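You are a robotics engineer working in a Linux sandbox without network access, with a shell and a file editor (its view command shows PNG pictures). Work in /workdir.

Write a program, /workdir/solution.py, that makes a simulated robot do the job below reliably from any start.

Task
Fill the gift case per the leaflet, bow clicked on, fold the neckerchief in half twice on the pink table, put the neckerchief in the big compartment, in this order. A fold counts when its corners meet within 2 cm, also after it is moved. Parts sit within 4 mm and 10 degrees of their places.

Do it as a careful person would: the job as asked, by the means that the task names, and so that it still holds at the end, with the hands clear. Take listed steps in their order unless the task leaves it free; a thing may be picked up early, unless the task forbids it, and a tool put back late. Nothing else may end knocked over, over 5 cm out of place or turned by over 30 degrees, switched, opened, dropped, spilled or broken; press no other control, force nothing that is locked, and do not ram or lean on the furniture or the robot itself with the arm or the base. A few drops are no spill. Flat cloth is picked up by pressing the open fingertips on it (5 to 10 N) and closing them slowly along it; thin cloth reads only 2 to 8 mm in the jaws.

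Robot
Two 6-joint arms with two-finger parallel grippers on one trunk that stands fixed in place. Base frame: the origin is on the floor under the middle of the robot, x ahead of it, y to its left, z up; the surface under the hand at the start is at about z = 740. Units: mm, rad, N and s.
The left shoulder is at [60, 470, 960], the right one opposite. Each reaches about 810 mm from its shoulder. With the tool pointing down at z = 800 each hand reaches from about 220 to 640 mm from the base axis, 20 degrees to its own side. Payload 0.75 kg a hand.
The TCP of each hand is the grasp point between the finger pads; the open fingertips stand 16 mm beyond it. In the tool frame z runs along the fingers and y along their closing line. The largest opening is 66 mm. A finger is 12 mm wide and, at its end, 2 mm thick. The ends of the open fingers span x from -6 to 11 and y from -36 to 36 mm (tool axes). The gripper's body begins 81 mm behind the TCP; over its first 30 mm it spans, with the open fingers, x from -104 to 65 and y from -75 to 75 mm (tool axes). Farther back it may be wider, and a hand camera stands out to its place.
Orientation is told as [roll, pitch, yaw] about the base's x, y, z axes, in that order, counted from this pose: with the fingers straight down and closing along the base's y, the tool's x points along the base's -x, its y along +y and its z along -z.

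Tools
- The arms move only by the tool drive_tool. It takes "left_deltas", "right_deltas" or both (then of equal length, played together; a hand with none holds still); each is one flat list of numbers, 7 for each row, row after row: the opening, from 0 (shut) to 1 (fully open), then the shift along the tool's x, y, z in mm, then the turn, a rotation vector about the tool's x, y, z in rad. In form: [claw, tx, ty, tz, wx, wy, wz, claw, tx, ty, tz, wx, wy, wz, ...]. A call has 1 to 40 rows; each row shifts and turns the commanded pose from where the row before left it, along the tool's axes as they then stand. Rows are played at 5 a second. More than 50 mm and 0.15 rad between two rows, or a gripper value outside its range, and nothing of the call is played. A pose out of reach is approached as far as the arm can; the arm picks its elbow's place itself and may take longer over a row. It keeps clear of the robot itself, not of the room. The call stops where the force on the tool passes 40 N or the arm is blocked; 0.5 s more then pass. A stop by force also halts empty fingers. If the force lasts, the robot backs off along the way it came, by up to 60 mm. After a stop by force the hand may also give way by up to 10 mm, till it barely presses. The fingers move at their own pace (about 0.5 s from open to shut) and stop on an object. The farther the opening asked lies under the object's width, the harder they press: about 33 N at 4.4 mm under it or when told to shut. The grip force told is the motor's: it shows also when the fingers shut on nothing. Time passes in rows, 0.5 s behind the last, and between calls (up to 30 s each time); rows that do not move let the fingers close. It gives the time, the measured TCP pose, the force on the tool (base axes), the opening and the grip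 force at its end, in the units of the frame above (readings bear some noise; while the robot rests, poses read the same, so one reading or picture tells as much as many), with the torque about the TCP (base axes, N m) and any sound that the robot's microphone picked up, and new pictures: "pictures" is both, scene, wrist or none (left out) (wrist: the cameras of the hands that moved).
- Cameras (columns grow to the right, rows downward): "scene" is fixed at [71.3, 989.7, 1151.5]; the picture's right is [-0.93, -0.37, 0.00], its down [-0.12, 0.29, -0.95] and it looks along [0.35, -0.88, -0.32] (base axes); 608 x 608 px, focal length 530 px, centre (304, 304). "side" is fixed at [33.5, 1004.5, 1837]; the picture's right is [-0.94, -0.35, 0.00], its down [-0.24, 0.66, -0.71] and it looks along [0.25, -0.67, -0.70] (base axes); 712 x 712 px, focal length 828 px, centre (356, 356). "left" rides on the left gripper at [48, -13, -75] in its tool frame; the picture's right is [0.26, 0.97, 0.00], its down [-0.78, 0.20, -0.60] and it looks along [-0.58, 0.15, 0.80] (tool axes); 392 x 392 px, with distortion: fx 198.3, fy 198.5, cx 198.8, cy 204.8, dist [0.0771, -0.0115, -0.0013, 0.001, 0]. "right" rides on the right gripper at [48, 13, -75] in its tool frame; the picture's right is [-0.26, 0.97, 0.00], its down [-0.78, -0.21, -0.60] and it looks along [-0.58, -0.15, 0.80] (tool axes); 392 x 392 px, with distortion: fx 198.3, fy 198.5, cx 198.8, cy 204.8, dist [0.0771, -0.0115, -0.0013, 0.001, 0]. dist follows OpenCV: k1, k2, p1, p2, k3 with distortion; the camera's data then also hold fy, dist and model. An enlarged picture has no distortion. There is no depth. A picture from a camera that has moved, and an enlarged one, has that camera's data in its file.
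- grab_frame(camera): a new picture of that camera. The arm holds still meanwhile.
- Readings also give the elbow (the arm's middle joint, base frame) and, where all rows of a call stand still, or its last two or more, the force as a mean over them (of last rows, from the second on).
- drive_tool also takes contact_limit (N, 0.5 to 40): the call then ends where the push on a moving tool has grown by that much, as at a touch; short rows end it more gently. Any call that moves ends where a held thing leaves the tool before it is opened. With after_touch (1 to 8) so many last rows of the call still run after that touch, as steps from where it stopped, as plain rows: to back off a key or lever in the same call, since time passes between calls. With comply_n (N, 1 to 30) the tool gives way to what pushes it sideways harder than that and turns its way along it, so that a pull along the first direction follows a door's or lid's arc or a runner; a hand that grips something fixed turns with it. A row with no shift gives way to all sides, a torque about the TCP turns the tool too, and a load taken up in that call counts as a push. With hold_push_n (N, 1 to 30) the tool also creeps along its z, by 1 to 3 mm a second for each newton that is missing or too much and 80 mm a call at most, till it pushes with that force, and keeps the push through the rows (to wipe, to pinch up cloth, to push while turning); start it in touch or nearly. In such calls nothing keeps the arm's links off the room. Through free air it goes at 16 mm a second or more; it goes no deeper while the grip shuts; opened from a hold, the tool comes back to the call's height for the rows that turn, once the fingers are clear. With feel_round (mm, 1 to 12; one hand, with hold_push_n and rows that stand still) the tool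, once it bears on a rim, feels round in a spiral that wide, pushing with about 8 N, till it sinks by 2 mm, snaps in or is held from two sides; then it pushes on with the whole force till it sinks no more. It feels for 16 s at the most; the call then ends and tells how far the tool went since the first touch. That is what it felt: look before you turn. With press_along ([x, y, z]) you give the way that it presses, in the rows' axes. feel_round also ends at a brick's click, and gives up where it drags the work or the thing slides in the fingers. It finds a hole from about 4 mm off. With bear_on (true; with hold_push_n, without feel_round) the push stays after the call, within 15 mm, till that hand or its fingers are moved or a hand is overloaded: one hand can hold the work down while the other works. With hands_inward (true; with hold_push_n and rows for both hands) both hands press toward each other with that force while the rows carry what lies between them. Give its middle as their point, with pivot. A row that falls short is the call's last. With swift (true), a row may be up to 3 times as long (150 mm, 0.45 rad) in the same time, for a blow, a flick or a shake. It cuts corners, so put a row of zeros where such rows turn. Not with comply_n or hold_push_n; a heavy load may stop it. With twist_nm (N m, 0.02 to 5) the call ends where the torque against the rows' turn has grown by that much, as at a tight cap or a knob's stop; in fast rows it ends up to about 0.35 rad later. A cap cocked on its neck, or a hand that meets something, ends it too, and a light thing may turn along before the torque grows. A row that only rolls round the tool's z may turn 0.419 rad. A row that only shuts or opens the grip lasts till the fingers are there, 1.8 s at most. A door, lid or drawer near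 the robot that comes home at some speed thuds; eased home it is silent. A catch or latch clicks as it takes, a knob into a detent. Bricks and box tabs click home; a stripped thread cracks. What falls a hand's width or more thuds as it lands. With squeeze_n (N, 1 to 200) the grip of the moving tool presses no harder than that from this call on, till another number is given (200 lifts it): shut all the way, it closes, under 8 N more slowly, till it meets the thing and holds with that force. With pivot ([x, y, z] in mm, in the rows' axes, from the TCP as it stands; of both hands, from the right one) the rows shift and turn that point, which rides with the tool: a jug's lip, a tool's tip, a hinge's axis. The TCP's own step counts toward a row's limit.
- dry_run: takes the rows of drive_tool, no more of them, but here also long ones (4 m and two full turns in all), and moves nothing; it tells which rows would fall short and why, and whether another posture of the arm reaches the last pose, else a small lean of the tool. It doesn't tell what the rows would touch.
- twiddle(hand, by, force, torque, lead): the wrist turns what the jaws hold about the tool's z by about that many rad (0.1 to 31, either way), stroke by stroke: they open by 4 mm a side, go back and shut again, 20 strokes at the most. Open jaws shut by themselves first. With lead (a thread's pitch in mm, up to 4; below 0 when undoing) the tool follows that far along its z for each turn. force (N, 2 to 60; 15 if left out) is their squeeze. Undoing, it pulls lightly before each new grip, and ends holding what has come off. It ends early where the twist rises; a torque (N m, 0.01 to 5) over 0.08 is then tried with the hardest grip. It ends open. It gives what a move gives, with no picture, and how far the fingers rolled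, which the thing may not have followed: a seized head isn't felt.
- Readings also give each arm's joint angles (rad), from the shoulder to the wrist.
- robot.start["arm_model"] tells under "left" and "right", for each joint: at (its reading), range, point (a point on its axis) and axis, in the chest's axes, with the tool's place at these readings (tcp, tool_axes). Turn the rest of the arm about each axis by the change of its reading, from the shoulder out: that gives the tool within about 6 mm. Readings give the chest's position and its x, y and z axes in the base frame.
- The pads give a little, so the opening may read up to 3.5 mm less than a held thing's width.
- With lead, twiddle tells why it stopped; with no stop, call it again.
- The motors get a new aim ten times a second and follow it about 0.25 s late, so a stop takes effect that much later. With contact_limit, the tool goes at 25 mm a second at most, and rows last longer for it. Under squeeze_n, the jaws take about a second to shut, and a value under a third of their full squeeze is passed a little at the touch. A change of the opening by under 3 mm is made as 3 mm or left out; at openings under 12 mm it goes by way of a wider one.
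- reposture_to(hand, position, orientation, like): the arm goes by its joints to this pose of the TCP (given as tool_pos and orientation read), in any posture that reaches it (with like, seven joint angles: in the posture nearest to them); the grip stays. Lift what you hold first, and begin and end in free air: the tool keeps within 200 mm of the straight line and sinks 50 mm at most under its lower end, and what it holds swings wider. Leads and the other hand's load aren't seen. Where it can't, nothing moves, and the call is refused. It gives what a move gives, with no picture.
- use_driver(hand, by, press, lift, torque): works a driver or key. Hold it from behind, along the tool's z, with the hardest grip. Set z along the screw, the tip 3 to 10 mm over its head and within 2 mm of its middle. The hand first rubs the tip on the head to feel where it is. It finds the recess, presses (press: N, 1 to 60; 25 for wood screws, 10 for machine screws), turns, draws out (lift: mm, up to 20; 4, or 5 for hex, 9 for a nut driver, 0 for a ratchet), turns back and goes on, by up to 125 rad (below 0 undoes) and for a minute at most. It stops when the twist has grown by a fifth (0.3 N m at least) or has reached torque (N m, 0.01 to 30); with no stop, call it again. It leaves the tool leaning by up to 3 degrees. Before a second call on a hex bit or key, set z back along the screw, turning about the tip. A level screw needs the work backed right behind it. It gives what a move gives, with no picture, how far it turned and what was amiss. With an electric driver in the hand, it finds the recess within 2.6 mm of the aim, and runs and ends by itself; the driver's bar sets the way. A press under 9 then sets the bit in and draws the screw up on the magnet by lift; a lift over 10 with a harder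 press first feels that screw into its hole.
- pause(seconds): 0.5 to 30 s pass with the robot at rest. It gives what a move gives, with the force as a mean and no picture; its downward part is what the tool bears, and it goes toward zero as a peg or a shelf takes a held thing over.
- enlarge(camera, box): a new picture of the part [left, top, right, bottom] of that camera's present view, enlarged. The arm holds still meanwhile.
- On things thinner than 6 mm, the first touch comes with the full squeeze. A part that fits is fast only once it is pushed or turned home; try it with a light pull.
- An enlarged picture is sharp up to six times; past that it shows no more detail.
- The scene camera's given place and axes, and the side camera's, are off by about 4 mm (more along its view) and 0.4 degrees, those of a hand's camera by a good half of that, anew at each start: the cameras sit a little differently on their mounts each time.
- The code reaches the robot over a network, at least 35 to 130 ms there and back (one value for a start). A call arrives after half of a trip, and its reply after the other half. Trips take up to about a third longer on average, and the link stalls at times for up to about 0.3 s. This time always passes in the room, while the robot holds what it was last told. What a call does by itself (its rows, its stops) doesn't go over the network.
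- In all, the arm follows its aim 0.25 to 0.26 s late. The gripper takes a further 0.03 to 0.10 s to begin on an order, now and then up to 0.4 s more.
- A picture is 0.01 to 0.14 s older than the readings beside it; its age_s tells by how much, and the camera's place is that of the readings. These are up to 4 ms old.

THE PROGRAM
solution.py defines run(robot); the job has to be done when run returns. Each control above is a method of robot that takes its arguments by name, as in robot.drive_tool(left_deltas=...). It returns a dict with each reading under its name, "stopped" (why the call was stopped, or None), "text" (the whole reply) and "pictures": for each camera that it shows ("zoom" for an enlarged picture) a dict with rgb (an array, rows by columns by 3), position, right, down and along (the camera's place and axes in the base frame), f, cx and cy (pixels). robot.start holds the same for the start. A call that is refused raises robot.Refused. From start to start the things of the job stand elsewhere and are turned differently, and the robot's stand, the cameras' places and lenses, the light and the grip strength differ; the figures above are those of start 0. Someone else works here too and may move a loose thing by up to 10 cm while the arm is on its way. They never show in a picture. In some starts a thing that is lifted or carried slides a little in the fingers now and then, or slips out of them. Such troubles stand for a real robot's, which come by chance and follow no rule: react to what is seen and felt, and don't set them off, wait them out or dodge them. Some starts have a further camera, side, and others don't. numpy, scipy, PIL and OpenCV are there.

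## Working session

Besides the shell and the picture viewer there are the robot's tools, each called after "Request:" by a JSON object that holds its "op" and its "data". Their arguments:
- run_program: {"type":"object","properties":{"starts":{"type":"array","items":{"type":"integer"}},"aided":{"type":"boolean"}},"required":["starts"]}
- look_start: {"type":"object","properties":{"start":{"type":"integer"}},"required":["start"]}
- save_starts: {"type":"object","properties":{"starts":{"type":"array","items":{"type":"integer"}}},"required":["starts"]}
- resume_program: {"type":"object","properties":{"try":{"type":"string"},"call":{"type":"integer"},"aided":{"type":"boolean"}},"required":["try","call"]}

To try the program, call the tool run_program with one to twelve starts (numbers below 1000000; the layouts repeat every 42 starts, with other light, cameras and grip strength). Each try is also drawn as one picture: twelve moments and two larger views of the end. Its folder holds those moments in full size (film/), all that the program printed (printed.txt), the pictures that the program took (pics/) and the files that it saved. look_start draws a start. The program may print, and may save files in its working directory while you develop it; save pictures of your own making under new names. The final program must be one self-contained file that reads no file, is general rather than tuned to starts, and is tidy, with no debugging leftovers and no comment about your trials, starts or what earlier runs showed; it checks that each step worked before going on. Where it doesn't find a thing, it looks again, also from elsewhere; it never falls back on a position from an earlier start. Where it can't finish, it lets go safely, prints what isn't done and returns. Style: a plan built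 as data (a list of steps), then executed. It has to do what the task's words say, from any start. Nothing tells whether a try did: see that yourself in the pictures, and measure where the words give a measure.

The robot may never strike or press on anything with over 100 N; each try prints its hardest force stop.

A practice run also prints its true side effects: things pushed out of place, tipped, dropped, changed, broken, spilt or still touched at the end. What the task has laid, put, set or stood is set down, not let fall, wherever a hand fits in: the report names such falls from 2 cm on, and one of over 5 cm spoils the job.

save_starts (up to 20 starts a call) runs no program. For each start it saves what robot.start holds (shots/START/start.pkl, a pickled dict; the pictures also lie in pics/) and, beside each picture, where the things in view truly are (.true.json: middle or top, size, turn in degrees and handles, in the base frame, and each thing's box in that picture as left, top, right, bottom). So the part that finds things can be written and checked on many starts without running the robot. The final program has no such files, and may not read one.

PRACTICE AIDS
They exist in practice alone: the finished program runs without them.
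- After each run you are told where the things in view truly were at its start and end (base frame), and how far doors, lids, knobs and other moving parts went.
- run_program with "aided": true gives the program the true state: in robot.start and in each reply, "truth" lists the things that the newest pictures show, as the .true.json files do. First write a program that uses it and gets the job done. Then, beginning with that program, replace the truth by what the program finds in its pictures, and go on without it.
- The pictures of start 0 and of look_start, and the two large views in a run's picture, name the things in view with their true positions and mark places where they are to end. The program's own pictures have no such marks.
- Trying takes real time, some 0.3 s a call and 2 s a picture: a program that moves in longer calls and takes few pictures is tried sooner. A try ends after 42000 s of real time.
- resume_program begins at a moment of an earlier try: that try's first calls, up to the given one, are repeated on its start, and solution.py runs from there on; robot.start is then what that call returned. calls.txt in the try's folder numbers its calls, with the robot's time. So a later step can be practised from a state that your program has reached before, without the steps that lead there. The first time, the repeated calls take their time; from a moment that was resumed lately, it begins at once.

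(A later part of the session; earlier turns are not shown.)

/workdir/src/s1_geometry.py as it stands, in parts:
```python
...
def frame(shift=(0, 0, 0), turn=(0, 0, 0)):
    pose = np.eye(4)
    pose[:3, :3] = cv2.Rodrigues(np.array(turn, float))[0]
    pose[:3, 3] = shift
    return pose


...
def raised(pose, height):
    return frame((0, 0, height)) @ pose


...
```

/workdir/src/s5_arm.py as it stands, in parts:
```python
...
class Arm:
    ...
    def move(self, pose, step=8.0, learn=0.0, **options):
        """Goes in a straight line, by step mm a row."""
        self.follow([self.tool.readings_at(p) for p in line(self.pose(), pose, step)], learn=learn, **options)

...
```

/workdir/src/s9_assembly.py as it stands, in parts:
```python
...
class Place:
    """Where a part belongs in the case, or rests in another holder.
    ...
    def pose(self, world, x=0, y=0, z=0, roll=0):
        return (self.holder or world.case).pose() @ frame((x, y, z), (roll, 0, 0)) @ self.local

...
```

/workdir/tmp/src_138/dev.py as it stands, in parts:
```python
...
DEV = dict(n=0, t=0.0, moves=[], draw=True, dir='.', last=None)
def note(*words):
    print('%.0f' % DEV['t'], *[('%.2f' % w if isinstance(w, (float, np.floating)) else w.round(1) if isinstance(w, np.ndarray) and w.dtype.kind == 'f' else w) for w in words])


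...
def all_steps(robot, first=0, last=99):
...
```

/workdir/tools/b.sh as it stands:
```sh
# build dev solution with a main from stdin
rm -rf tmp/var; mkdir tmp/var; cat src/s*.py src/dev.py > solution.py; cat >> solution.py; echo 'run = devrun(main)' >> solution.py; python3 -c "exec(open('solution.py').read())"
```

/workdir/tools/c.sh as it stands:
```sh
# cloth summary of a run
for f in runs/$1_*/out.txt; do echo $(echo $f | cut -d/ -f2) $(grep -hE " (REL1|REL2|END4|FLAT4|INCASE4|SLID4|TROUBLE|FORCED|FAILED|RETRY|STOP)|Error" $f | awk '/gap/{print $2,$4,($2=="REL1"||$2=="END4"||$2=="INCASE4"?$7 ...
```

```bash
cd /workdir && cat src/s8_parts.py src/sa_sight.py; cat src/dev.py
```

```text
# ---------------------------------------------------------------------------------------------
# The parts and how they are found
# ---------------------------------------------------------------------------------------------

QUARTER = np.pi / 2


def spins(count, span=2 * np.pi):
    return np.arange(count) * span / count


class Kind:
    """A sort of part.  It is held across its y axis, with the fingertips at the grip.

    A plate that lies flat is first taken by its edges: (width, turn of the hand, places along its x).
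    A printed part bears writing so far over its middle, and none as far the other way.
    """

    def __init__(self, name, shape, colour, symmetry, width, grip, squeeze,
                 rocking=0.002, edges=None, writing=0, fall=QUARTER):
        self.name, self.shape, self.colour, self.symmetry = name, shape, colour, symmetry
        self.width, self.grip, self.squeeze, self.edges, self.writing = width, grip, squeeze, edges, writing
        self.slip = np.array([1, 0.05 + 5 * rocking, 1, rocking, 0.025 + rocking, rocking])
        self.standing, self.lying = (raised(turn, -apply(turn, shape.points)[:, 2].min())
                                     for turn in (np.eye(4), frame(turn=(fall, 0, 0))))

    def lies_flat(self, pose):
        return bool(self.edges) and abs(pose[2, 1]) > 0.85

    def width_in(self, held):
        """How wide the part is between the fingers, given its pose in the hand."""
        return self.edges[0] if self.lies_flat(held) else self.width


LONG = Kind("long divider", LONG_DIVIDER, "ply", 2, 5, (22, 0, 2), 30, edges=(38, 0, (65, -65, 75, -75, 85, -85)))
SHORT = Kind("short divider", SHORT_DIVIDER, "ply", 2, 4, (0, 0, 2), 30, edges=(53, QUARTER, (0,)))
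GREETING = Kind("greeting card", CARD, "card", 2, 2, (0, 0, 3), 30, edges=(50, QUARTER, (0,)), writing=13)
SOAP = Kind("soap box", Shape([(centred(38, 38, 78), "green")]), "green", 4, 38, (0, 0, 15), 12, writing=-22.5)
INCENSE = Kind("incense box", Shape([(centred(38, 38, 78), "blue")]), "blue", 4, 38, (0, 0, 15), 12, writing=-22.5)
ROSE = Kind("rose water bottle", bottle("rose", "gold"), "rose", 24, 24.8, (0, 0, 25), 25)
AMBER = Kind("amber oil bottle", bottle("amber", "black"), "amber", 24, 24.8, (0, 0, 25), 25)
RIBBON = Kind("red bow", BOW, "red", 8, 38, (0, 0, -5), 25, rocking=0.04, fall=0.84)


# Fingertip places (ahead of the case, aside from it, height) and turns of the hand.
LOOKOUTS = ((-50, 40, 930, -0.2), (-120, -10, 865, -1.5), (40, 210, 980, -1.6), (50, 420, 990, -1.5),
            (-130, 250, 920, -1.0), (-60, 260, 980, 0.4))


def look_round(world, arm):
    """Views of this arm's half of the table; the case and the fingers in them calibrate the arm."""
    sign, case, views = np.sign(SHOULDERS[arm.side][1]), world.case.pose(), []
    make_way(world, arm)
    arm.grip = FULL_OPENING
    for x, y, z, yaw in LOOKOUTS:
        travel(world, arm, within_reach(arm, hand_at((case[0, 3] + x, case[1, 3] + sign * y, z), sign * yaw)))
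        view = world.picture(arm.side)
        world.track(world.case, [view], np.zeros(6))
        world.fit([view], arm.hand)
        views.append(view.keep())
    return views


def find_case(world):
    views = [world.first_views[name] for name in world.fixed_cameras + list(world.arms)]
    world.case = world.add("gift case", CASE)
    facing_leaflet = np.radians(np.arange(-80, 81, 10))
    for _ in range(2):
        candidates = TableMap(views).find(CASE, ["cream", "wood"], np.eye(4), facing_leaflet, 2)
        if world.identify(world.case, views[:-2], candidates * 3, on_table(20, 0.12)):
            return
        for arm in world.arms.values():
            park(world, arm)
        views = [world.picture(name) for name in world.fixed_cameras + list(world.arms)]
    raise Trouble("the gift case is not to be seen")


def free_slots(world, part):
    """The rack slots that the part can stand in, as (rack, pose in it)."""
    row = (-54, -18, 18, 54)
    shape, offsets = {LONG: (LONG_RACK, [0]), SHORT: (SHORT_RACK, row), GREETING: (SHORT_RACK, row)}.get(part.kind, (0, ()))
    taken = [other.pose() for other in world.parts if other is not part and other in world.things]
    slots = [(rack, frame((0, y, FLOOR - part.shape.low[2]))) for rack in world.racks if rack.shape is shape for y in offsets]
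    return [(rack, pose) for rack, pose in slots if all(norm((rack.pose() @ pose - other)[:3, 3]) > 15 for other in taken)]


def colour_share(world, views, part, pose):
    """How much of the part's colour shows where it would be seen at that pose."""
    seen = []
    for view in views:
        outline = Outline(view, part.shape, pose, world.scene(part) + view.arms, 60)
        if len(outline):
            inside = outline.pixels - 1.8 * outline.normals
            seen += list(view.chance(inside[None], part.kind.colour, "table")[0])
    return np.sum(seen) / (len(seen) + 10)


def loose_candidates(table, kind, level):
    """Where a part of that kind may stand or lie at that level, as (score, pose)."""
    yaws = spins(36 // kind.symmetry, 2 * np.pi / kind.symmetry)
    standing = table.find(kind.shape, [kind.colour], kind.standing, yaws, 4, level)
    if kind.symmetry in (4, 8):
        standing += [(score, pose @ yawed(np.pi / kind.symmetry)) for score, pose in standing[:1]]
    lying = table.find(kind.shape, [kind.colour], kind.lying, spins(36), 6, level)
    return standing + [(0.8 * score, pose) for score, pose in lying]


def find_part(world, part, table, levels=frozenset(LEVELS.values())):
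    """Searches the racks' slots, the whole table top and what lies at the given levels over it."""
    kind = part.kind
    taken = [other.pose()[:3, 3] for other in world.parts if other is not part and other in world.things]
    racked = [rack.pose() @ pose for rack, pose in free_slots(world, part)]
    racked = [(colour_share(world, table.views, part, pose) - 0.2, pose) for pose in racked]
    if racked and world.identify(part, table.views, [max(racked, key=lambda entry: entry[0])], on_table(1, 0.01)):
        return True
    loose = [(score, pose) for level in (0, *levels) for score, pose in loose_candidates(table, kind, level)
             if all(norm(pose[:2, 3] - place[:2]) > 20 for place in taken)
             and any(distance(arm, pose) < 780 for arm in world.arms.values())]
    return world.identify(part, table.views, loose, on_table(5, 0.3 if kind.symmetry == 4 else 0.12))


def read_writing(part, view):
    """Tells the top of a fallen part from its bottom."""
    pose, writing = part.pose(), part.kind.writing
    if writing and abs(pose[2, 1]) > 0.85:
        strip = block(np.arange(-10, 10, 0.5), [part.shape.high[1] * pose[2, 1]], np.arange(-2, 2, 0.5))
        right, wrong = (sample(view.rgb, view.project(apply(pose, strip + height * UP))[None])[..., 1].std()
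                        for height in (writing, -writing))
        note("WRITING", right, wrong)  # DEV
        if wrong > 1.5 * right:
            part.put(None, pose @ frame(turn=(0, np.pi, 0)), on_table(2, 0.05))
            raise Trouble("it lies the other way round")


def survey(world):
    world.racks, world.parts, world.things = [], [], []
    find_case(world)
    views = [world.first_views[name] for name in world.fixed_cameras]
    for side in ("right", "left"):
        views += look_round(world, world.arms[side])
    views[:len(world.fixed_cameras)] = [world.picture(name) for name in world.fixed_cameras]
    take_stock(world, views)


def search_for_parts(world):
    """Looks round again for the parts that have gone missing."""
    for side in ("left", "right"):
        missing = [part for part in world.parts if part not in world.things]
        if missing:
            views = look_round(world, world.arms[side]) + [world.picture(name) for name in world.fixed_cameras]
            table = TableMap(views, world.scene()[2:])
            for part in missing:
                find_part(world, part, table)


def take_stock(world, views):
    table = TableMap(views, world.scene()[2:])
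    for name, shape, colour, yaws, spread in (("leaflet", LEAFLET, "paper", np.radians(np.arange(-40, 41, 4)), 15),
                                              ("long rack", LONG_RACK, "rack", spins(18, np.pi), 6),
                                              ("short rack", SHORT_RACK, "rack", spins(18, np.pi), 6),
                                              ("neckerchief", CLOTH, "purple", spins(15, QUARTER), 8)):
        node = world.add(name, shape)
        if shape is CLOTH:
            world.cloth, node.layers = node, 1
        candidates = table.find(LEAFLET_FOOT if shape is LEAFLET else shape, [colour], np.eye(4), yaws)
        if not world.identify(node, views, candidates, on_table(spread, 0.08)):
            note("MISSING", name)  # DEV
            continue
        if colour == "rack":
            world.racks.append(node)
        table = TableMap(views, world.scene()[2:])
        node.loosen(on_table(0.5, 0.003))
    for kind in (SOAP, INCENSE, ROSE, AMBER, RIBBON, SHORT, SHORT, SHORT, GREETING, LONG):
        part = world.add(kind.name, kind.shape)
        part.kind, part.place = kind, None
        world.parts.append(part)
        find_part(world, part, table, levels=())
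    compare(world)  # DEV


# ---------------------------------------------------------------------------------------------
# Seeing the cloth.  In its frame the next crease runs along y and an open edge lies at -y.
# ---------------------------------------------------------------------------------------------

def closed(mask, size=11):
    disc = cv2.getStructuringElement(cv2.MORPH_ELLIPSE, (size, size))
    return cv2.morphologyEx(np.uint8(mask), cv2.MORPH_CLOSE, disc) > 0


def silhouette(world, views, level):
    """The points at that level which all views take for cloth, and those of them on its rim."""
    steps, centre = np.arange(-320, 321, 2.0), world.cloth.pose()[:3, 3]
    grid = np.stack(np.meshgrid(centre[0] + steps, centre[1] + steps, [level + 2]), -1)[:, :, 0]
    seen = free = np.zeros(grid.shape[:2], bool)
    for view in views:
        at = np.float32(view.project(grid))
        depth = np.minimum(cast(view, view.arms + world.scene(world.cloth)[1:], view.grid(130))[0], 1e4)
        depth = sample(cv2.erode(np.float32(depth.reshape(130, 130)), np.ones((3, 3))), at / view.size * 130 - 0.5)
        hidden = ~view.shows(at, 2) | (depth < 0.95 * norm(grid - view.pose[:3, 3], axis=2))
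        red, blue, _ = np.moveaxis(sample(view.tints, at), -1, 0)
        purple = (blue > 0.17) & (abs(red - 0.4) < 0.24) & ~hidden
        seen, free = seen | closed(purple), free | ~closed(purple | hidden)
    _, labels, stats, _ = cv2.connectedComponentsWithStats(cv2.morphologyEx(np.uint8(seen & ~free), cv2.MORPH_OPEN, None))
    mask = closed((labels > 0) & (stats[labels, cv2.CC_STAT_AREA] > 250), 61)
    draw_silhouette(views, grid, mask, free)  # DEV
    return grid[mask], grid[mask > cv2.erode(np.uint8(mask), None)]


def edge_of(rim, axis, sign, span):
    """The line through the rim's points on one side, within a span along it: (slope, offset)."""
    rim = rim[(rim[:, 1 - axis] > span[0]) & (rim[:, 1 - axis] < span[1]) & (sign * rim[:, axis] > 0)]
    if len(rim) < 6:
        raise Trouble("an edge of the neckerchief is hidden")
    along, out = rim[:, 1 - axis], rim[:, axis]
    edge = 0, np.median(out)
    for scale in (12, 6, 4, 4):
        edge = np.polyfit(along, out, 1, w=1 / (1 + ((out - np.polyval(edge, along)) / scale) ** 2))
    return edge


def outline_cloth(world, views):
    """Fits a rectangle to the folded cloth, by its open edge and the corners at that."""
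    cloth, (area, rim) = world.cloth, silhouette(world, views, TABLE_Z)
    if len(area) < 1500:
        raise Trouble("the neckerchief is not to be seen")
    centre, size, angle = cv2.minAreaRect(np.float32(area[:, :2]))
    poses = [frame((*centre, TABLE_Z), (0, 0, np.radians(angle) + k * QUARTER)) for k in range(4)
             if size[k % 2] > 0.65 * size[1 - k % 2]]
    pose = max(poses, key=lambda option: option[:3, 0] @ cloth.pose()[:3, 0])
    x, y, _ = apply(inv(pose), area).max(0)
    pose = pose @ yawed(np.clip(edge_of(apply(inv(pose), rim), 1, -1, (22 - x, x - 22))[0], -0.2, 0.2))
    own = apply(inv(pose), rim)
    span, spot = ((14 - y, 0.3 * y), 25 - y) if cloth.layers == 2 else ((-30, 45), 0)
    xs = [np.polyval(edge_of(own, 0, sign, span), spot) for sign in (-1, 1)]
    ys = [edge_of(own, 1, sign, (-45, 45))[1] for sign in (-1, 1)]
    cloth.put(None, pose @ frame((np.mean(xs), np.mean(ys), 0)), np.zeros(6))
    cloth.shape = sheet(np.ptp(xs), np.ptp(ys))
    note("OUTLINE", cloth.pose()[:2, 3], np.degrees(heading(cloth.pose()[:, 0])), 2 * cloth.shape.high[:2], np.array(size))  # DEV
    shares = np.ptp([xs, ys], axis=1) / (680 / cloth.layers, 170)
    if shares.min() < 0.65 or shares.max() > 1.15:
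        raise Trouble("the neckerchief does not lie folded in half")


def find_spread_cloth(world, arm):
    """Measures the cloth while it still lies spread out; its x is taken to point away from the robot."""
    cloth, arm.grip = world.cloth, FULL_OPENING
    make_way(world, arm)
    if cloth in world.things:
        travel(world, arm, within_reach(arm, hand_at(cloth.pose()[:3, 3] + (-40, 0, 190), 0)))
    views = world.pictures(arm, around(cloth, 30))
    if cloth not in world.things or not world.track(cloth, views, on_table(2, 0.01)):
        views = look_round(world, arm) + [world.picture(name) for name in world.fixed_cameras]
        candidates = TableMap(views, world.scene(cloth)[2:]).find(CLOTH, ["purple"], np.eye(4), spins(15, QUARTER))
        if not world.identify(cloth, views, candidates, on_table(8, 0.08)):
            raise Trouble("the neckerchief is not to be seen")
    if len(silhouette(world, views, TABLE_Z - 1)[0]) < 0.62 * 170 ** 2:
        raise Trouble("the neckerchief does not lie spread out")
    cloth.put(None, max((cloth.pose() @ yawed(angle) for angle in spins(4)), key=lambda pose: pose[0, 0]), on_table(2, 0.01))


def views_of_cloth(world, arm):
    """Pictures of the folded cloth from above both of its sides."""
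    make_way(world, arm)
    arm.grip = FULL_OPENING
    lookouts = [[world.cloth.pose() @ hand_at((0, way * y, 200), way * QUARTER, -0.25) for y in (-40, 80)]
                for way in (1, -1)]
    for pose in min(lookouts, key=lambda poses: sum(strain(arm, pose, 0) for pose in poses)):
        travel(world, arm, within_reach(arm, pose))
        yield world.picture(arm.side)


def look_at_cloth(world, arm):
    if world.cloth.layers == 1:
        find_spread_cloth(world, arm)
    else:
        outline_cloth(world, list(views_of_cloth(world, arm)))


def find_corner(world, arm, guess, way, behind=45):
    """The frame guess, shifted to the cloth's corner that points the given way (signs of x and y)."""
    own = apply(inv(guess), silhouette(world, [world.picture(arm.side)], TABLE_Z - 1)[0])[:, :2] * way
    own = own[((own > (-behind, -120)) & (own < 60)).all(1)]
    if len(own) < 40:
        raise Trouble("a corner of the neckerchief is not to be seen")
    own = own[norm(own - own[own.sum(1).argmax()], axis=1) < 28]
    return guess @ frame((*(np.percentile(own, 98, axis=0) + 1) * way, 0))




import contextlib, pickle, time, os, traceback
np.set_printoptions(precision=2, suppress=True, linewidth=200)
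DEV = dict(n=0, t=0.0, moves=[], draw=True, dir='.', last=None)


def note(*words):
    print('%.0f' % DEV['t'], *[('%.2f' % w if isinstance(w, (float, np.floating)) else w.round(1) if isinstance(w, np.ndarray) and w.dtype.kind == 'f' else w) for w in words])


def record(reply):
    DEV['t'] = reply['time_s']
    if reply['stopped'] or 'short' in reply['text'] or 'measured one' in reply['text']:
        note('STOP', [l[:40] + l[40:].split('as the arm can')[-1][:90] for l in reply['text'].split('\n') if 'stopped in' in l or 'reach' in l])


def trace(view, node, outline, share):
    if not DEV['draw']:
        return
    if not hasattr(view, 'im'):
        DEV['n'] += 1
        view.id = DEV['n']
        view.im = np.clip(view.rgb[..., ::-1], 0, 255).astype(np.uint8).copy()
        view.k = 0
    if len(outline) >= 12:
        view.pose = view.camera.pose()
        off, q = outline.match(2)
        for u, g in zip(outline.pixels, q):
            cv2.circle(view.im, tuple(np.round(u * 16).astype(int)), 6, (0, 255, 0) if g > 0.25 else (255, 255, 0), -1, cv2.LINE_AA, 4)
        view.k += 1
        cv2.putText(view.im, '%s %.2f' % (node.name, share), (3, 14 + 12 * view.k), 0, 0.4, (255, 255, 255), 1)
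    cv2.imwrite('%s/v%03d_%s.jpg' % (DEV['dir'], view.id, view.camera.name), view.im, [1, 92])


class Recorder:
    def __init__(self, robot):
        self.robot, self.start, self.Refused, self.log, self.truth = robot, robot.start, robot.Refused, [('start', {}, robot.start)], {}

    def __getattr__(self, name):
        def call(**k):
            r = getattr(self.robot, name)(**k)
            self.log.append((name, k, r))
            if r.get('truth'):
                new = {t['name'] for t in r['truth']}
                same = DEV.get('truth_t') == DEV['t']
                DEV['truth'] = r['truth'] + [t for t in DEV.get('truth') or [] if t['name'] not in new or (same and t['centre'] not in [u.get('centre') for u in r['truth']] if 'centre' in t else False)]
                DEV['truth_t'] = DEV['t']
            return r
        return call


def devrun(main):
    def go(robot):
        rec = Recorder(robot)
        with contextlib.redirect_stdout(open('out.txt', 'w', buffering=1)):
            try:
                t = time.time()
                main(rec)
            except Exception:
                print(traceback.format_exc())
            finally:
                print('real', time.time() - t, 'cpu', time.process_time())
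                pickle.dump(DEV['moves'], open('moves.pkl', 'wb'))
                pickle.dump([(n, k, {a: ({c: {d: e for d, e in p.items() if d != 'rgb'} for c, p in b.items()} if a == 'pictures' else b) for a, b in r.items()}) for n, k, r in rec.log], open('log.pkl', 'wb'))
    return go


def compare(world, names=None):
    tr = DEV.get('truth') or []
    c = [t for t in tr if t['name'] == 'gift case']
    if not c:
        return
    M = frame((*c[0]['centre'][:2], 740), (0, 0, np.radians(c[0]['yaw'] + 90))) @ inv(world.case.pose())
    out = []
    for p in world.things:
        T = M @ p.pose()
        ts = [t for t in tr if t['name'] == p.name]
        if names and (p.name not in names or p is not next(x for x in world.parts if x.name == p.name and not x.place)):
            continue
        if ts:
            t = min(ts, key=lambda t: norm(T[:3, 3] - t['centre']))
            n = 360 / getattr(getattr(p, 'kind', None), 'symmetry', 4)
            out.append('%s %s %.0f' % (p.name[:5], (T[:3, 3] - t['centre']).round(1), 0 if n < 20 else (np.degrees(heading(T[:, 0])) - t.get('yaw', 0) + 45) % 90 - 45))
        else:
            out.append('%s @%s %.0f' % (p.name[:7], T[:3, 3].round(), np.degrees(heading(T[:, 0]))))
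    note('ERR', '; '.join(out), 'MISSING', [p.name for p in world.parts if p not in world.things])


def true_misfit(part, place):
    tr = DEV.get('truth') or []
    c = [t for t in tr if t['name'] == 'gift case']
    ts = [t for t in tr if t['name'] == part.name]
    if not c or not ts:
        return None
    M = inv(frame((*c[0]['centre'][:2], 740), (0, 0, np.radians(c[0]['yaw'] + 90))))
    t = min(ts, key=lambda t: norm(apply(M, t['centre']) - place.local[:3, 3]))
    return '%s yaw %s tilt %s case %s %s' % ((apply(M, t['centre']) - place.local[:3, 3]).round(1), t['yaw'], t.get('tilt'), c[0]['centre'][:2], c[0]['yaw'])


def all_steps(robot, first=0, last=99):
    world = DEV['world'] = World(robot)
    for name, f, a in PLAN[:2] + PLAN[max(first, 2):last]:
        note('STEP', name)
        checkpoint(world, 'step%d' % [id(s[2]) if s[2] else s[0] for s in PLAN].index(id(a) if a else name))
        if not carry_out(world, name, f, a):
            return note('FAILED', name)


def variant():
    for k in range(99):
        try:
            os.mkdir('/workdir/tmp/var/%d' % k)
            note('VARIANT', k)
            return k
        except FileExistsError:
            pass


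def true(world):
    """true corners in the belief's frame (tied by the case)"""
    for cam in world.fixed_cameras[::-1] + ['right', 'left']:
        tr = world.robot.grab_frame(camera=cam).get('truth') if world.robot.start.get('truth') else None
        t = [t for t in tr or [] if t['name'] == 'neckerchief']
        if t:
            c = DEV['corners'] = np.array(t[0]['own_corners'], float); DEV['top'] = int(t[0]['top_z'] - 740), t[0].get('lies_open')
            if world.cloth.layers == 1 and c[:, 2].max() < 742 and norm(c[0] - c[3]) > 300:
                DEV['M'] = world.cloth.pose() @ inv(frame((*c.mean(0)[:2], 740), (0, 0, heading(c[2] - c[1] + c[3] - c[0]))))
            return apply(DEV.get('M', np.eye(4)), c)


def ints(a):
    return str(np.round(a).astype(int).tolist()).replace(' ', '')


def near(world, tag, F):
    c = true(world)
    if c is not None:
        d = apply(inv(F), c); note(tag, ints(d[norm(d, axis=1) < 60]))


def filled(world, arm):
    K = world.case.pose(); r = Room(world, arm, world.things)
    r.solids += [(CASE, inv(K))] + [(a[0].shape, inv(K @ a[1].local)) for _, _, a in PLAN if len(a) == 2 and isinstance(a[0], Kind)]
    return int(r.arm_gap(arm.pose()))


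def held(world, tag, F, arms):
    c = true(world)
    if c is not None:
        ds = [apply(inv(F), c) - apply(inv(F), a.tip()) for a in arms]
        note(tag + str(world.cloth.layers), *[ints(d[norm(d, axis=1) < 70]) for d in ds])


def shot(world, tag, pts=None):
    if DEV.get('shots') is not False and world.robot.start.get('truth'):
        if pts is None:
            m = true(world); pts = np.r_[m + 30, m - 30, m - (70, 0, 0)]
        v = world.picture('scene', pts); DEV['k'] = DEV.get('k', 0) + 1
        if v:
            cv2.imwrite('c%02d_%s%d.jpg' % (DEV['k'], tag, world.cloth.layers), np.clip(v.rgb[..., ::-1], 0, 255).astype(np.uint8))


def result(world, tag, F):
    c = true(world)
    if c is not None:
        pairs = [(0, 3), (1, 2)] if world.cloth.layers == 1 else list(itertools.combinations(range(4), 2))
        d = np.array([c[i] - c[j] for i, j in pairs])
        rel = (d if len(d) == 2 else c[:3] - c[3]) @ F[:3, :3]
        note(tag + str(world.cloth.layers), 'gap %d xy %d' % (round(norm(d, axis=1).max()), round(norm(d[:, :2], axis=1).max())), ints(rel), ints(apply(inv(F), c)[3 if len(rel) == 3 else 2, :2]), *DEV['top'])
        shot(world, tag)


def hem_result(world, tag, hem):
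    if hem.fold.layers > 1 or tag != 'LAND':
        result(world, tag, hem.place @ frame((0, -hem.half - hem.fold.insets["right"], 0)))


def checkpoint(world, tag, extra=None):
    import sys, types
    if not DEV.get('checkpoints'):
        return
    m = sys.modules[__name__] = types.ModuleType(__name__); m.__dict__.update(globals())

    class P(pickle.Pickler):
        def persistent_id(self, o):
            return 'robot' if o is world.robot else 'none' if isinstance(o, np.ndarray) and o.size > 140000 and o is not world.belief.cov else known.get(id(o))
    known = constants(); known = {id(v): k for k, v in known.items()}
    P(open('cp_%s.pkl' % tag, 'wb')).dump((world, extra, {k: DEV[k] for k in ('M', 't') if k in DEV}))
    note('CHECKPOINT', tag, len(world.robot.log) - 1)


def constants():
    c = {k: v for k, v in globals().items() if isinstance(v, (Shape, Kind))}
    c.update({'plan%d_%d' % (i, j): a for i, step in enumerate(PLAN) for j, a in enumerate(step[2])})
    return c


def restore(robot, tags, force=False):
    """finds the checkpoint whose joints match robot.start"""
    import sys, types, glob
    m = sys.modules[__name__] = types.ModuleType(__name__); m.__dict__.update(globals()); known = constants()

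    class U(pickle.Unpickler):
        def persistent_load(self, k):
            return robot if k == 'robot' else known.get(k)
    for f in sorted(glob.glob('/workdir/runs/%s.pkl' % tags)):
        world, extra, dev = U(open(f, 'rb')).load()
        if force:
            for a in world.arms.values():
                a.read(robot.start); a.command, a.in_step = a.tool.joints, False
        if all(norm(a.tool.joints - joints_for(s, frame(robot.start[s + '_tool_pos'], Rotation.from_euler('xyz', robot.start[s + '_orientation']).as_rotvec()) @ TOOL_DOWN)) < 0.012 for s, a in world.arms.items()):
            DEV.update(dev, world=world); note('RESTORED', f.split('/')[-2:])
            return world, extra
    raise Trouble('no checkpoint')


def draw_silhouette(views, grid, mask, free):
    ims = [np.uint8(np.clip(sample(v.rgb, v.project(grid))[..., ::-1], 0, 255)) * v.shows(v.project(grid))[..., None] for v in views]
    ims = [cv2.resize(i, None, fx=2, fy=2) for i in ims]
    for i in ims:
        cv2.drawContours(i, cv2.findContours(cv2.resize(np.uint8(mask), None, fx=2, fy=2), cv2.RETR_LIST, cv2.CHAIN_APPROX_NONE)[0], -1, (0, 255, 0), 1)
    DEV['k'] = DEV.get('k', 0) + 1
    cv2.imwrite('s%02d.jpg' % DEV['k'], np.hstack([i[110:-110, 110:-110][::-1] for i in ims]))
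```

```bash
cd /workdir && cat tools/ins.py; python3 tools/ins.py 'long div' 144 | tail -60
```

```text
import glob,re,sys,numpy as np
name=sys.argv[1]; rows=[]
for d in sorted(glob.glob('runs/*_start*')):
    if int(d[5:8])<int(sys.argv[2]): continue
    try: t=open(d+'/out.txt').read()
    except: continue
    for s in t.split('STEP ')[1:]:
        if not s.startswith(name): continue
        for m in re.finditer(r'held \[([^\]]*)\]\n(?:\d+ ERR \D+\[([^\]]*)\].*\n)?(?:.*settle.*\n)\d+ entered \[([^\]]*)\].*\n(?:.*candidate.*\n)*(?:\d+ held \[([^\]]*)\]\n(?:.*ERR.*\n)?\d+ misfit \[([^\]]*)\] (\S+)\n)?((?:.*(?:down|push).*\n)*)\d+ (\w+)',s):
            v=[np.array(g.split(),float) if g else None for g in m.groups()[:5]]
            rows.append((d[5:],m.group(8)=='RETRY',v,m.group(6),m.group(7).count('\n')))
ok=np.array([r[2][4] for r in rows if not r[1] and r[2][4] is not None]); print(name,'ok',len(ok),ok.mean(0).round(1),ok.std(0).round(1))
for d,bad,v,a,n in rows:
    if bad: print(d,'err',v[1],'miss',v[2],'misfit',v[4],a,'turn',None if v[3] is None else (v[3]-v[0])[3:5].round(1),n)
long div ok 21 [-0.  -0.  21.1] [0.2 0.4 0.7]
144_start105 err [0.5 0.2 0.2] miss [ 0.6 -2.   2.9] misfit [ 0.6 -0.7 24. ] 2.43 turn [0.  2.6] 0
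144_start105 err [ 0.3  0.3 -0.2] miss [ 1.1 -3.   3.4] misfit [ 1.2 -1.  24.7] 2.98 turn [0. 3.] 0
144_start40 err [ 0.3 -1.3  0.2] miss [ 1.1 -4.   4.2] misfit [ 1.3 -1.5 25.2] 2.48 turn [0.  2.9] 0
144_start40 err [ 0.  -0.6  0.2] miss [ 1.6 -3.1  3.6] misfit [ 1.3 -1.5 25.3] 2.36 turn [0.  2.7] 0
144_start40 err [ 0.2 -0.6 -0.2] miss [ 1.4 -3.9  3.1] misfit [ 1.2 -1.1 24.6] 2.76 turn [0.  2.8] 0
144_start56 err [0.1 1.2 0.8] miss [-0.2 -4.6  4.5] misfit [-0.4 -6.2 22.3] 5.12 turn [ 0.  -4.5] 0
144_start56 err [-0.3  0.1  0.9] miss [ 0.7 -3.   5.2] misfit None None turn None 0
144_start56 err [-0.6  0.6  0.5] miss [ 0.9 -2.9  3. ] misfit [ 1.1 -0.2 24.3] 3.00 turn [-0.1  3.1] 0
144_start56 err [-0.1  0.3  0.6] miss [ 1.6 -4.4  3.8] misfit [ 1.5 -0.6 24.9] 2.75 turn [-0.1  2.6] 0
144_start98 err [-0.  -0.4 -0. ] miss [-0.  -3.1 -0.6] misfit [-0.2 -0.9 20.9] 3.48 turn [0.  3.3] 0
144_start98 err [0.6 0.4 0.1] miss [ 1.6 -3.3  2.3] misfit [ 1.5 -1.  23.4] 3.43 turn [0.  3.6] 0
```

```bash
cd /workdir && cat > tmp/ld2.py <<'EOF'
def main(robot):
    DEV.update(draw=False, checkpoints=False, shots=False)
    ins = globals()['insert']
    def way(s, p): return [(0, 2.5*s, 40, 0.06*s), (0, 2.5*s, 29, 0.06*s), (0, -p*s, 27, 0.06*s), (0, -p*s, 21, 0.015*s), (0, 0, 20, 0)]
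    V = dict(A=(way(-1, 2.5), (1.5, 0)), B=(way(1, 0.8), (1.5, 0.8)), C=(way(-1, 0.8), (1.5, 0.8)))
    def many(world, arm, place):
        for n in range(12):
            k = 'ABC'[n % 3]
            ok = ins(world, arm, Place(place.local, *V[k]))
            note('TRIAL', k, ok)
            arm.move(raised(arm.pose(), 55), step=6)
            arm.move(frame((*world.dice.uniform(-30, 30, 2), 10)) @ arm.pose())
        raise SystemError
    globals()['insert'] = many
    all_steps(robot, 2, 3)
EOF
sh tools/b.sh < tmp/ld2.py; cat tools/stat.py; python3 tools/stat.py 120 | tail -70
```

```text
import re,glob,sys,json,numpy as np,itertools
first=int(sys.argv[1]); last=int(sys.argv[2]) if len(sys.argv)>2 else 999
rows=[]
for d in sorted(glob.glob('runs/*')):
    n=int(d[5:8])
    if n<first or n>last: continue
    try: t=open(d+'/out.txt').read(); s=open(d+'/solution.py').read()
    except: continue
    if 'RESTORED' in t: continue
    m=re.findall(r'PLAN\[14\]\[2\]\[0\].landing = \((-?\d+), (-?\d+)',s) or re.findall(r'Fold\(2, \d+, \{[^}]*\}, \((-?\d+), (-?\d+)',s)
    if not m: continue
    r={'d':d[5:],'land':np.array(m[-1],int)}
    for tag,a,b in re.findall(r'\d+ (\S+) gap \d+ (?:xy \d+ )?(\[\[\S+\]\]) (\[\S+\])',t):
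        a=np.array(json.loads(a))
        if len(a)==3: r.setdefault(re.sub(r'[\d_.]','',tag).replace('STROKE','END'),(a,np.array(json.loads(b))))
    if 'REL' in r and abs(r['REL'][0]).max()<60: rows.append(r)
def gap(a,k=3,side=False):
    c=np.r_[a,[[0,0,0]]][:,:k]
    return max(np.linalg.norm(c[i]-c[j]) for i,j in ([(0,1),(1,2),(2,3),(3,0)] if side else itertools.combinations(range(4),2)))
print(len(rows),[(r['d'][:3],*r['land'].tolist()) for r in rows[::6]])
for tag in ('REL','END','INCASE'):
    R=[r for r in rows if tag in r and (tag=='REL' or 'END' not in r or r['END'][1][0]-r['REL'][1][0]<20)]
    if not R: continue
    A=lambda x,y:np.array([r[tag][0]+np.outer([0,1,1],[*((x,y)-r['land']),0]) for r in R])
    best=min((np.mean([gap(a)**4 for a in A(x,y)]),x,y) for x in range(-45,0) for y in range(-20,5))
    a=A(*best[1:])
    print(tag,len(R),'best landing',best[1:],'mean',a.mean(0).round().tolist(),'sd',a.std(0).round().tolist())
    print('  3D',sorted(int(round(gap(b))) for b in a)); print('  >20: 3D %d xy %d side3D %d'%(sum(gap(b)>20 for b in a),sum(gap(b,2)>20 for b in a),sum(gap(b,3,True)>20 for b in a)))
for r in rows:
    sh=np.outer([0,1,1],[*((-29,-10)-r['land']),0])
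    if any(gap(r[t][0]+sh)>18.5 for t in ('END','INCASE') if t in r):
        t=open('runs/'+r['d']+'/out.txt').read()
        print(r['d'],r['land'],re.findall(r'(?:REL1|END1) gap \d+ (?:xy \d+ )?(\S+)',t)[-1:],*[k+str(r[k][0].tolist()).replace(' ','') for k in ('LAND','REL','END','INCASE') if k in r])
16 [('125', -28, -8), ('128', -28, -8), ('137', -28, -8)]
REL 16 best landing (-23, -6) mean [[-1.0, 8.0, 4.0], [4.0, 3.0, 6.0], [-6.0, -0.0, 11.0]] sd [[3.0, 16.0, 4.0], [5.0, 6.0, 4.0], [6.0, 4.0, 4.0]]
  3D [11, 12, 12, 12, 13, 14, 14, 14, 18, 18, 18, 20, 20, 21, 43, 54]
  >20: 3D 4 xy 2 side3D 3
END 16 best landing (-25, -2) mean [[-1.0, 8.0, 2.0], [3.0, 7.0, 2.0], [-4.0, 4.0, 6.0]] sd [[3.0, 16.0, 2.0], [5.0, 6.0, 2.0], [7.0, 3.0, 3.0]]
  3D [8, 9, 11, 12, 12, 13, 13, 14, 14, 14, 15, 17, 17, 21, 47, 51]
  >20: 3D 3 xy 3 side3D 3
INCASE 16 best landing (-28, -3) mean [[-0.0, 6.0, 2.0], [2.0, 5.0, 2.0], [-1.0, 3.0, 6.0]] sd [[2.0, 16.0, 3.0], [5.0, 6.0, 2.0], [6.0, 4.0, 3.0]]
  3D [7, 9, 9, 9, 10, 12, 12, 13, 13, 14, 15, 16, 17, 19, 44, 51]
  >20: 3D 2 xy 2 side3D 2
125_start97 [-28  -8] ['[[-49,-4,1],[-23,3,5]]'] LAND[[-8,51,1],[-22,5,14],[-39,2,2]] REL[[-8,53,1],[-6,9,5],[-29,3,3]] END[[-10,50,1],[-6,10,4],[-23,2,4]] INCASE[[-2,51,1],[-8,10,3],[-9,6,12]]
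128_start106 [-28  -8] ['[[0,-4,8],[0,5,2]]'] LAND[[1,-1,6],[-8,-4,23],[-15,-7,25]] REL[[-1,-1,6],[-2,-3,12],[-9,-7,13]] END[[2,6,4],[3,1,7],[-9,-7,8]] INCASE[[1,3,4],[1,-3,8],[-8,-9,9]]
128_start110 [-28  -8] ['[[-48,-1,12],[3,7,6]]'] LAND[[-4,38,14],[-12,1,22],[-22,-2,20]] REL[[-5,41,13],[-7,-3,11],[-18,-3,19]] END[[-3,46,7],[-8,-5,0],[-14,-6,6]] INCASE[[-2,42,11],[-5,-5,0],[-3,2,1]]
137_start105 [-28  -8] ['[[-8,-5,1],[-6,6,6]]'] LAND[[3,10,0],[-9,5,15],[-14,-1,21]] REL[[3,11,0],[-5,-1,0],[-11,-4,12]] END[[3,12,0],[-2,-2,0],[-9,-2,8]] INCASE[[2,9,0],[0,-4,0],[-6,-8,7]]
```

Request:
{"op": "run_program", "data": {"starts": [40,105,56,98], "aided": true}}

```text
start 40: the program ran to its end; ended at 356 s after 219 calls; force stops 0; side effects: wg long is still touched; picture: runs/145_start40/film.png
truly, at the start (base frame, mm): long divider middle [415.0, 202.0, 765.0], turned 0.0 degrees; short divider middle [285.0, 333.0, 765.0], turned -90.0 degrees; short divider middle [285.0, 297.0, 765.0], turned -90.0 degrees; short divider middle [285.0, 261.0, 765.0], turned -90.0 degrees; greeting card middle [285.0, 369.0, 767.0], turned 0.0 degrees; soap box middle [504.0, 491.0, 779.0], turned -81.0 degrees; rose water bottle middle [700.0, 309.0, 785.0], turned -21.0 degrees; amber oil bottle middle [632.0, 225.0, 785.0], turned 95.0 degrees; incense box middle [584.0, 353.0, 779.0], turned 23.0 degrees; red bow middle [457.0, 330.0, 752.0], turned -5.0 degrees; neckerchief middle [389.0, -314.0, 740.0], its own corners [[210.0, -153.0, 740.0], [228.0, -493.0, 740.0], [568.0, -475.0, 740.0], [550.0, -135.0, 740.0]], 100% lying open; pink table top [580.0, -70.0, 740.0], turned -90.0 degrees; big compartment top [447.0, 45.0, 746.0], turned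 -90.0 degrees; gift case middle [415.0, 45.0, 765.0], turned -90.0 degrees
truly, at the end (base frame, mm): long divider middle [308.0, 103.0, 830.0], turned -92.0 degrees; short divider middle [285.0, 333.0, 765.0], turned -90.0 degrees; short divider middle [285.0, 297.0, 765.0], turned -90.0 degrees; short divider middle [285.0, 261.0, 765.0], turned -90.0 degrees; greeting card middle [285.0, 369.0, 767.0], turned 0.0 degrees; soap box middle [504.0, 491.0, 779.0], turned -81.0 degrees; rose water bottle middle [700.0, 309.0, 785.0], turned -21.0 degrees; amber oil bottle middle [632.0, 225.0, 785.0], turned 95.0 degrees; incense box middle [584.0, 353.0, 779.0], turned 23.0 degrees; red bow middle [457.0, 330.0, 752.0], turned -5.0 degrees; neckerchief middle [389.0, -314.0, 740.0], its own corners [[210.0, -153.0, 740.0], [228.0, -493.0, 740.0], [568.0, -475.0, 740.0], [550.0, -135.0, 740.0]], 100% lying open; pink table top [580.0, -70.0, 740.0], turned -90.0 degrees; big compartment top [422.0, 72.0, 746.0], turned -92.0 degrees; gift case middle [390.0, 73.0, 765.0], turned -92.0 degrees; gift case leaflet middle [737.0, -44.0, 873.0], turned -95.0 degrees

start 105: the program ran to its end; ended at 326 s after 205 calls; force stops 0; side effects: wg long is still touched; picture: runs/145_start105/film.png
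truly, at the start (base frame, mm): long divider middle [330.0, 277.0, 759.0], turned 5.0 degrees; short divider middle [285.0, 383.0, 765.0], turned -90.0 degrees; short divider middle [285.0, 347.0, 765.0], turned -90.0 degrees; short divider middle [285.0, 311.0, 765.0], turned -90.0 degrees; greeting card middle [285.0, 419.0, 767.0], turned 0.0 degrees; soap box middle [527.0, 305.0, 779.0], turned -95.0 degrees; rose water bottle middle [595.0, 329.0, 785.0], turned 92.0 degrees; amber oil bottle middle [574.0, 458.0, 785.0], turned -176.0 degrees; incense box middle [556.0, 392.0, 779.0], turned 60.0 degrees; red bow middle [470.0, 395.0, 752.0], turned -157.0 degrees; neckerchief middle [376.0, -246.0, 740.0], its own corners [[205.0, -77.0, 740.0], [207.0, -417.0, 740.0], [547.0, -415.0, 740.0], [545.0, -75.0, 740.0]], 100% lying open; pink table top [580.0, -20.0, 740.0], turned -90.0 degrees; big compartment top [447.0, 95.0, 746.0], turned -90.0 degrees; gift case middle [415.0, 95.0, 765.0], turned -90.0 degrees
truly, at the end (base frame, mm): long divider middle [308.0, 104.0, 830.0], turned -92.0 degrees; short divider middle [285.0, 383.0, 765.0], turned -90.0 degrees; short divider middle [285.0, 347.0, 765.0], turned -90.0 degrees; short divider middle [285.0, 311.0, 765.0], turned -90.0 degrees; greeting card middle [285.0, 419.0, 767.0], turned 0.0 degrees; soap box middle [527.0, 305.0, 779.0], turned -95.0 degrees; rose water bottle middle [595.0, 329.0, 785.0], turned 92.0 degrees; amber oil bottle middle [574.0, 458.0, 785.0], turned -176.0 degrees; incense box middle [556.0, 392.0, 779.0], turned 60.0 degrees; red bow middle [470.0, 395.0, 752.0], turned -157.0 degrees; neckerchief middle [376.0, -246.0, 740.0], its own corners [[205.0, -77.0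, 740.0], [207.0, -417.0, 740.0], [547.0, -415.0, 740.0], [545.0, -75.0, 740.0]], 100% lying open; pink table top [580.0, -20.0, 740.0], turned -90.0 degrees; big compartment top [442.0, 104.0, 746.0], turned -92.0 degrees; gift case middle [411.0, 105.0, 765.0], turned -92.0 degrees

start 56: the program ran to its end; ended at 350 s after 223 calls; force stops 0; side effects: wg long is still touched; picture: runs/145_start56/film.png
truly, at the start (base frame, mm): long divider middle [572.0, 318.0, 759.0], turned 133.0 degrees; short divider middle [285.0, 333.0, 765.0], turned -90.0 degrees; short divider middle [285.0, 297.0, 765.0], turned -90.0 degrees; short divider middle [285.0, 261.0, 765.0], turned -90.0 degrees; greeting card middle [285.0, 369.0, 767.0], turned 0.0 degrees; soap box middle [258.0, 213.0, 779.0], turned -171.0 degrees; rose water bottle middle [377.0, 393.0, 785.0], turned 156.0 degrees; amber oil bottle middle [630.0, 460.0, 785.0], turned -175.0 degrees; incense box middle [473.0, 514.0, 779.0], turned 95.0 degrees; red bow middle [447.0, 396.0, 752.0], turned 163.0 degrees; neckerchief middle [394.0, -317.0, 740.0], its own corners [[233.0, -138.0, 740.0], [215.0, -478.0, 740.0], [555.0, -496.0, 740.0], [573.0, -156.0, 740.0]], 100% lying open; pink table top [580.0, -70.0, 740.0], turned -90.0 degrees; big compartment top [447.0, 45.0, 746.0], turned -90.0 degrees; gift case middle [415.0, 45.0, 765.0], turned -90.0 degrees; gift case leaflet middle [769.0, 128.0, 873.0], turned -89.0 degrees
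truly, at the end (base frame, mm): long divider middle [329.0, 46.0, 827.0], turned 91.0 degrees; short divider middle [285.0, 333.0, 765.0], turned -90.0 degrees; short divider middle [285.0, 297.0, 765.0], turned -90.0 degrees; short divider middle [285.0, 261.0, 765.0], turned -90.0 degrees; greeting card middle [285.0, 369.0, 767.0], turned 0.0 degrees; soap box middle [258.0, 213.0, 779.0], turned -171.0 degrees; rose water bottle middle [377.0, 393.0, 785.0], turned 156.0 degrees; amber oil bottle middle [630.0, 460.0, 785.0], turned -175.0 degrees; incense box middle [473.0, 514.0, 779.0], turned 95.0 degrees; red bow middle [447.0, 396.0, 752.0], turned 163.0 degrees; neckerchief middle [394.0, -317.0, 740.0], its own corners [[233.0, -138.0, 740.0], [215.0, -478.0, 740.0], [555.0, -496.0, 740.0], [573.0, -156.0, 740.0]], 100% lying open; pink table top [580.0, -70.0, 740.0], turned -90.0 degrees; big compartment top [427.0, 62.0, 746.0], turned -89.0 degrees; gift case middle [395.0, 62.0, 765.0], turned -89.0 degrees; gift case leaflet middle [769.0, 128.0, 873.0], turned -89.0 degrees

start 98: the program ran to its end; ended at 354 s after 227 calls; force stops 0; side effects: wg long is still touched; picture: runs/145_start98/film.png
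truly, at the start (base frame, mm): long divider middle [572.0, 318.0, 759.0], turned 133.0 degrees; short divider middle [285.0, 333.0, 765.0], turned -90.0 degrees; short divider middle [285.0, 297.0, 765.0], turned -90.0 degrees; short divider middle [285.0, 261.0, 765.0], turned -90.0 degrees; greeting card middle [285.0, 369.0, 767.0], turned 0.0 degrees; soap box middle [258.0, 213.0, 779.0], turned -171.0 degrees; rose water bottle middle [377.0, 393.0, 785.0], turned 156.0 degrees; amber oil bottle middle [630.0, 460.0, 785.0], turned -175.0 degrees; incense box middle [473.0, 514.0, 779.0], turned 95.0 degrees; red bow middle [447.0, 396.0, 752.0], turned 163.0 degrees; neckerchief middle [394.0, -317.0, 740.0], its own corners [[233.0, -138.0, 740.0], [215.0, -478.0, 740.0], [555.0, -496.0, 740.0], [573.0, -156.0, 740.0]], 100% lying open; pink table top [580.0, -70.0, 740.0], turned -90.0 degrees; big compartment top [447.0, 45.0, 746.0], turned -90.0 degrees; gift case middle [415.0, 45.0, 765.0], turned -90.0 degrees; gift case leaflet middle [769.0, 128.0, 873.0], turned -89.0 degrees
truly, at the end (base frame, mm): long divider middle [317.0, 46.0, 868.0], turned 88.0 degrees; short divider middle [285.0, 333.0, 765.0], turned -90.0 degrees; short divider middle [285.0, 297.0, 765.0], turned -90.0 degrees; short divider middle [285.0, 261.0, 765.0], turned -90.0 degrees; greeting card middle [285.0, 369.0, 767.0], turned 0.0 degrees; soap box middle [258.0, 213.0, 779.0], turned -171.0 degrees; rose water bottle middle [377.0, 393.0, 785.0], turned 156.0 degrees; amber oil bottle middle [630.0, 460.0, 785.0], turned -175.0 degrees; incense box middle [473.0, 514.0, 779.0], turned 95.0 degrees; red bow middle [447.0, 396.0, 752.0], turned 163.0 degrees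; neckerchief middle [394.0, -317.0, 740.0], its own corners [[233.0, -138.0, 740.0], [215.0, -478.0, 740.0], [555.0, -496.0, 740.0], [573.0, -156.0, 740.0]], 100% lying open; pink table top [580.0, -70.0, 740.0], turned -90.0 degrees; big compartment top [424.0, 73.0, 746.0], turned -92.0 degrees; gift case middle [393.0, 74.0, 765.0], turned -92.0 degrees
```

```bash
cd /workdir && for f in runs/145*/out.txt; do echo $f $(grep TRIAL $f | awk '{print $3 substr($4,1,1)}' | sort | tr '\n' ' '); done; python3 tools/ins.py 'long div' 145 | tail -40; for r in 137 138 141; do sh tools/c.sh $r; done
```

```text
runs/145_start105/out.txt AF AT AT AT BT BT BT BT CT CT CT CT
runs/145_start40/out.txt AF AT AT AT BF BT BT BT CT CT CT CT
runs/145_start56/out.txt AF AT AT AT BT BT BT BT CT CT CT CT
runs/145_start98/out.txt AT AT AT AT BT BT BT BT CF CF CF CT
long div ok 41 [ 0.2 -0.  20. ] [0.3 0.4 0.9]
145_start105 err [ 0.2 -0.4  0.1] miss [0.2 0.8 1.5] misfit [ 0.4 -5.  19.4] 6.35 turn [ 0.1 -6. ] 0
145_start40 err [ 0.5 -0.2  0.3] miss [-0.1  2.  -0.3] misfit [ 0.   0.5 18.5] 3.67 turn [ 0.1 -3.4] 0
145_start40 err [ 0.4 -0.6 -0.3] miss [ 0.8 -3.2  4. ] misfit [ 1.2 -1.1 25.3] 2.56 turn [-0.1  2.6] 0
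145_start56 err [-0.1  0.9  0.4] miss [0.1 1.1 1.2] misfit [-0.1 -3.8 18.5] 7.16 turn [-0.1 -6.9] 0
145_start98 err [-0.1  0.1 -0. ] miss [0.  0.9 1.3] misfit [-0.1 -3.5 19. ] 6.71 turn [ 0.  -6.5] 0
145_start98 err [-0.6 -1.9  0.5] miss [ 0.2 -0.7  0.4] misfit [ 0.3 -3.5 18.1] 7.09 turn [ 0.1 -7. ] 0
145_start98 err [ 0.4 -0.5  0.5] miss [ 0.4  0.8 -1.1] misfit [ 0.4 -0.2 17.7] 2.98 turn [ 0.  -3.1] 0
137_start105 RETRY long divider; RETRY long divider; RETRY red bow; REL1 10 [[-8,-5,1],[-6,6,6]] REL2 24 END4 20 [[3,12,0],[-2,-2,0],[-9,-2,8]] FLAT4 21 INCASE4 20 [[2,9,0],[0,-4,0],[-6,-8,7]] 0.21
137_start114 REL1 12 [[-10,-3,6],[-3,8,4]] REL2 12 END4 13 [[0,11,2],[4,3,0],[4,1,9]] FLAT4 12 INCASE4 17 [[1,8,2],[8,2,0],[11,4,12]] 0.20
137_start87 RETRY long divider; RETRY short divider; TROUBLE it has been moved; REL1 10 [[-5,-3,7],[7,7,4]] TROUBLE a corner of the neckerchief is not to be seen; TROUBLE the neckerchief does not lie folded in half; TROUBLE the neckerchief does not lie folded in half; TROUBLE the neckerchief does not lie folded in half; TROUBLE the neckerchief does not lie folded in half; TROUBLE the neckerchief does not lie folded in half; FAILED second fold;
137_start88 RETRY long divider; RETRY red bow; REL1 7 [[-1,-3,1],[2,7,2]] REL2 15 END4 11 [[0,1,0],[-2,1,1],[-9,-1,5]] FLAT4 11 INCASE4 9 [[1,-1,1],[2,-1,1],[-5,-5,4]] 0.21
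137_start98 RETRY long divider; REL1 15 [[8,-6,11],[4,6,9]] REL2 18 END4 16 [[-6,-11,3],[-4,-10,4],[-9,-8,10]] FLAT4 15 INCASE4 13 [[-3,-12,1],[3,-12,4],[3,-7,8]] 0.19
137_start99 RETRY greeting card; RETRY greeting card; REL1 8 [[-4,-3,1],[2,6,5]] REL2 18 END4 17 [[-1,2,1],[-4,-4,4],[-14,-2,9]] FLAT4 20 INCASE4 13 [[0,0,1],[0,-8,0],[-9,-6,8]] 0.20
138_*
141_start38
141_start39 RETRY short divider;
141_start40 RETRY long divider; RETRY long divider; RETRY long divider; RETRY long divider; RETRY long divider; TROUBLE it does not go in; RETRY long divider; RETRY long divider; RETRY long divider; RETRY long divider; RETRY long divider; TROUBLE it does not go in; TROUBLE it does not sit right; TROUBLE it has been moved;
141_start41grep: runs/138_*/out.txt: No such file or directory
```

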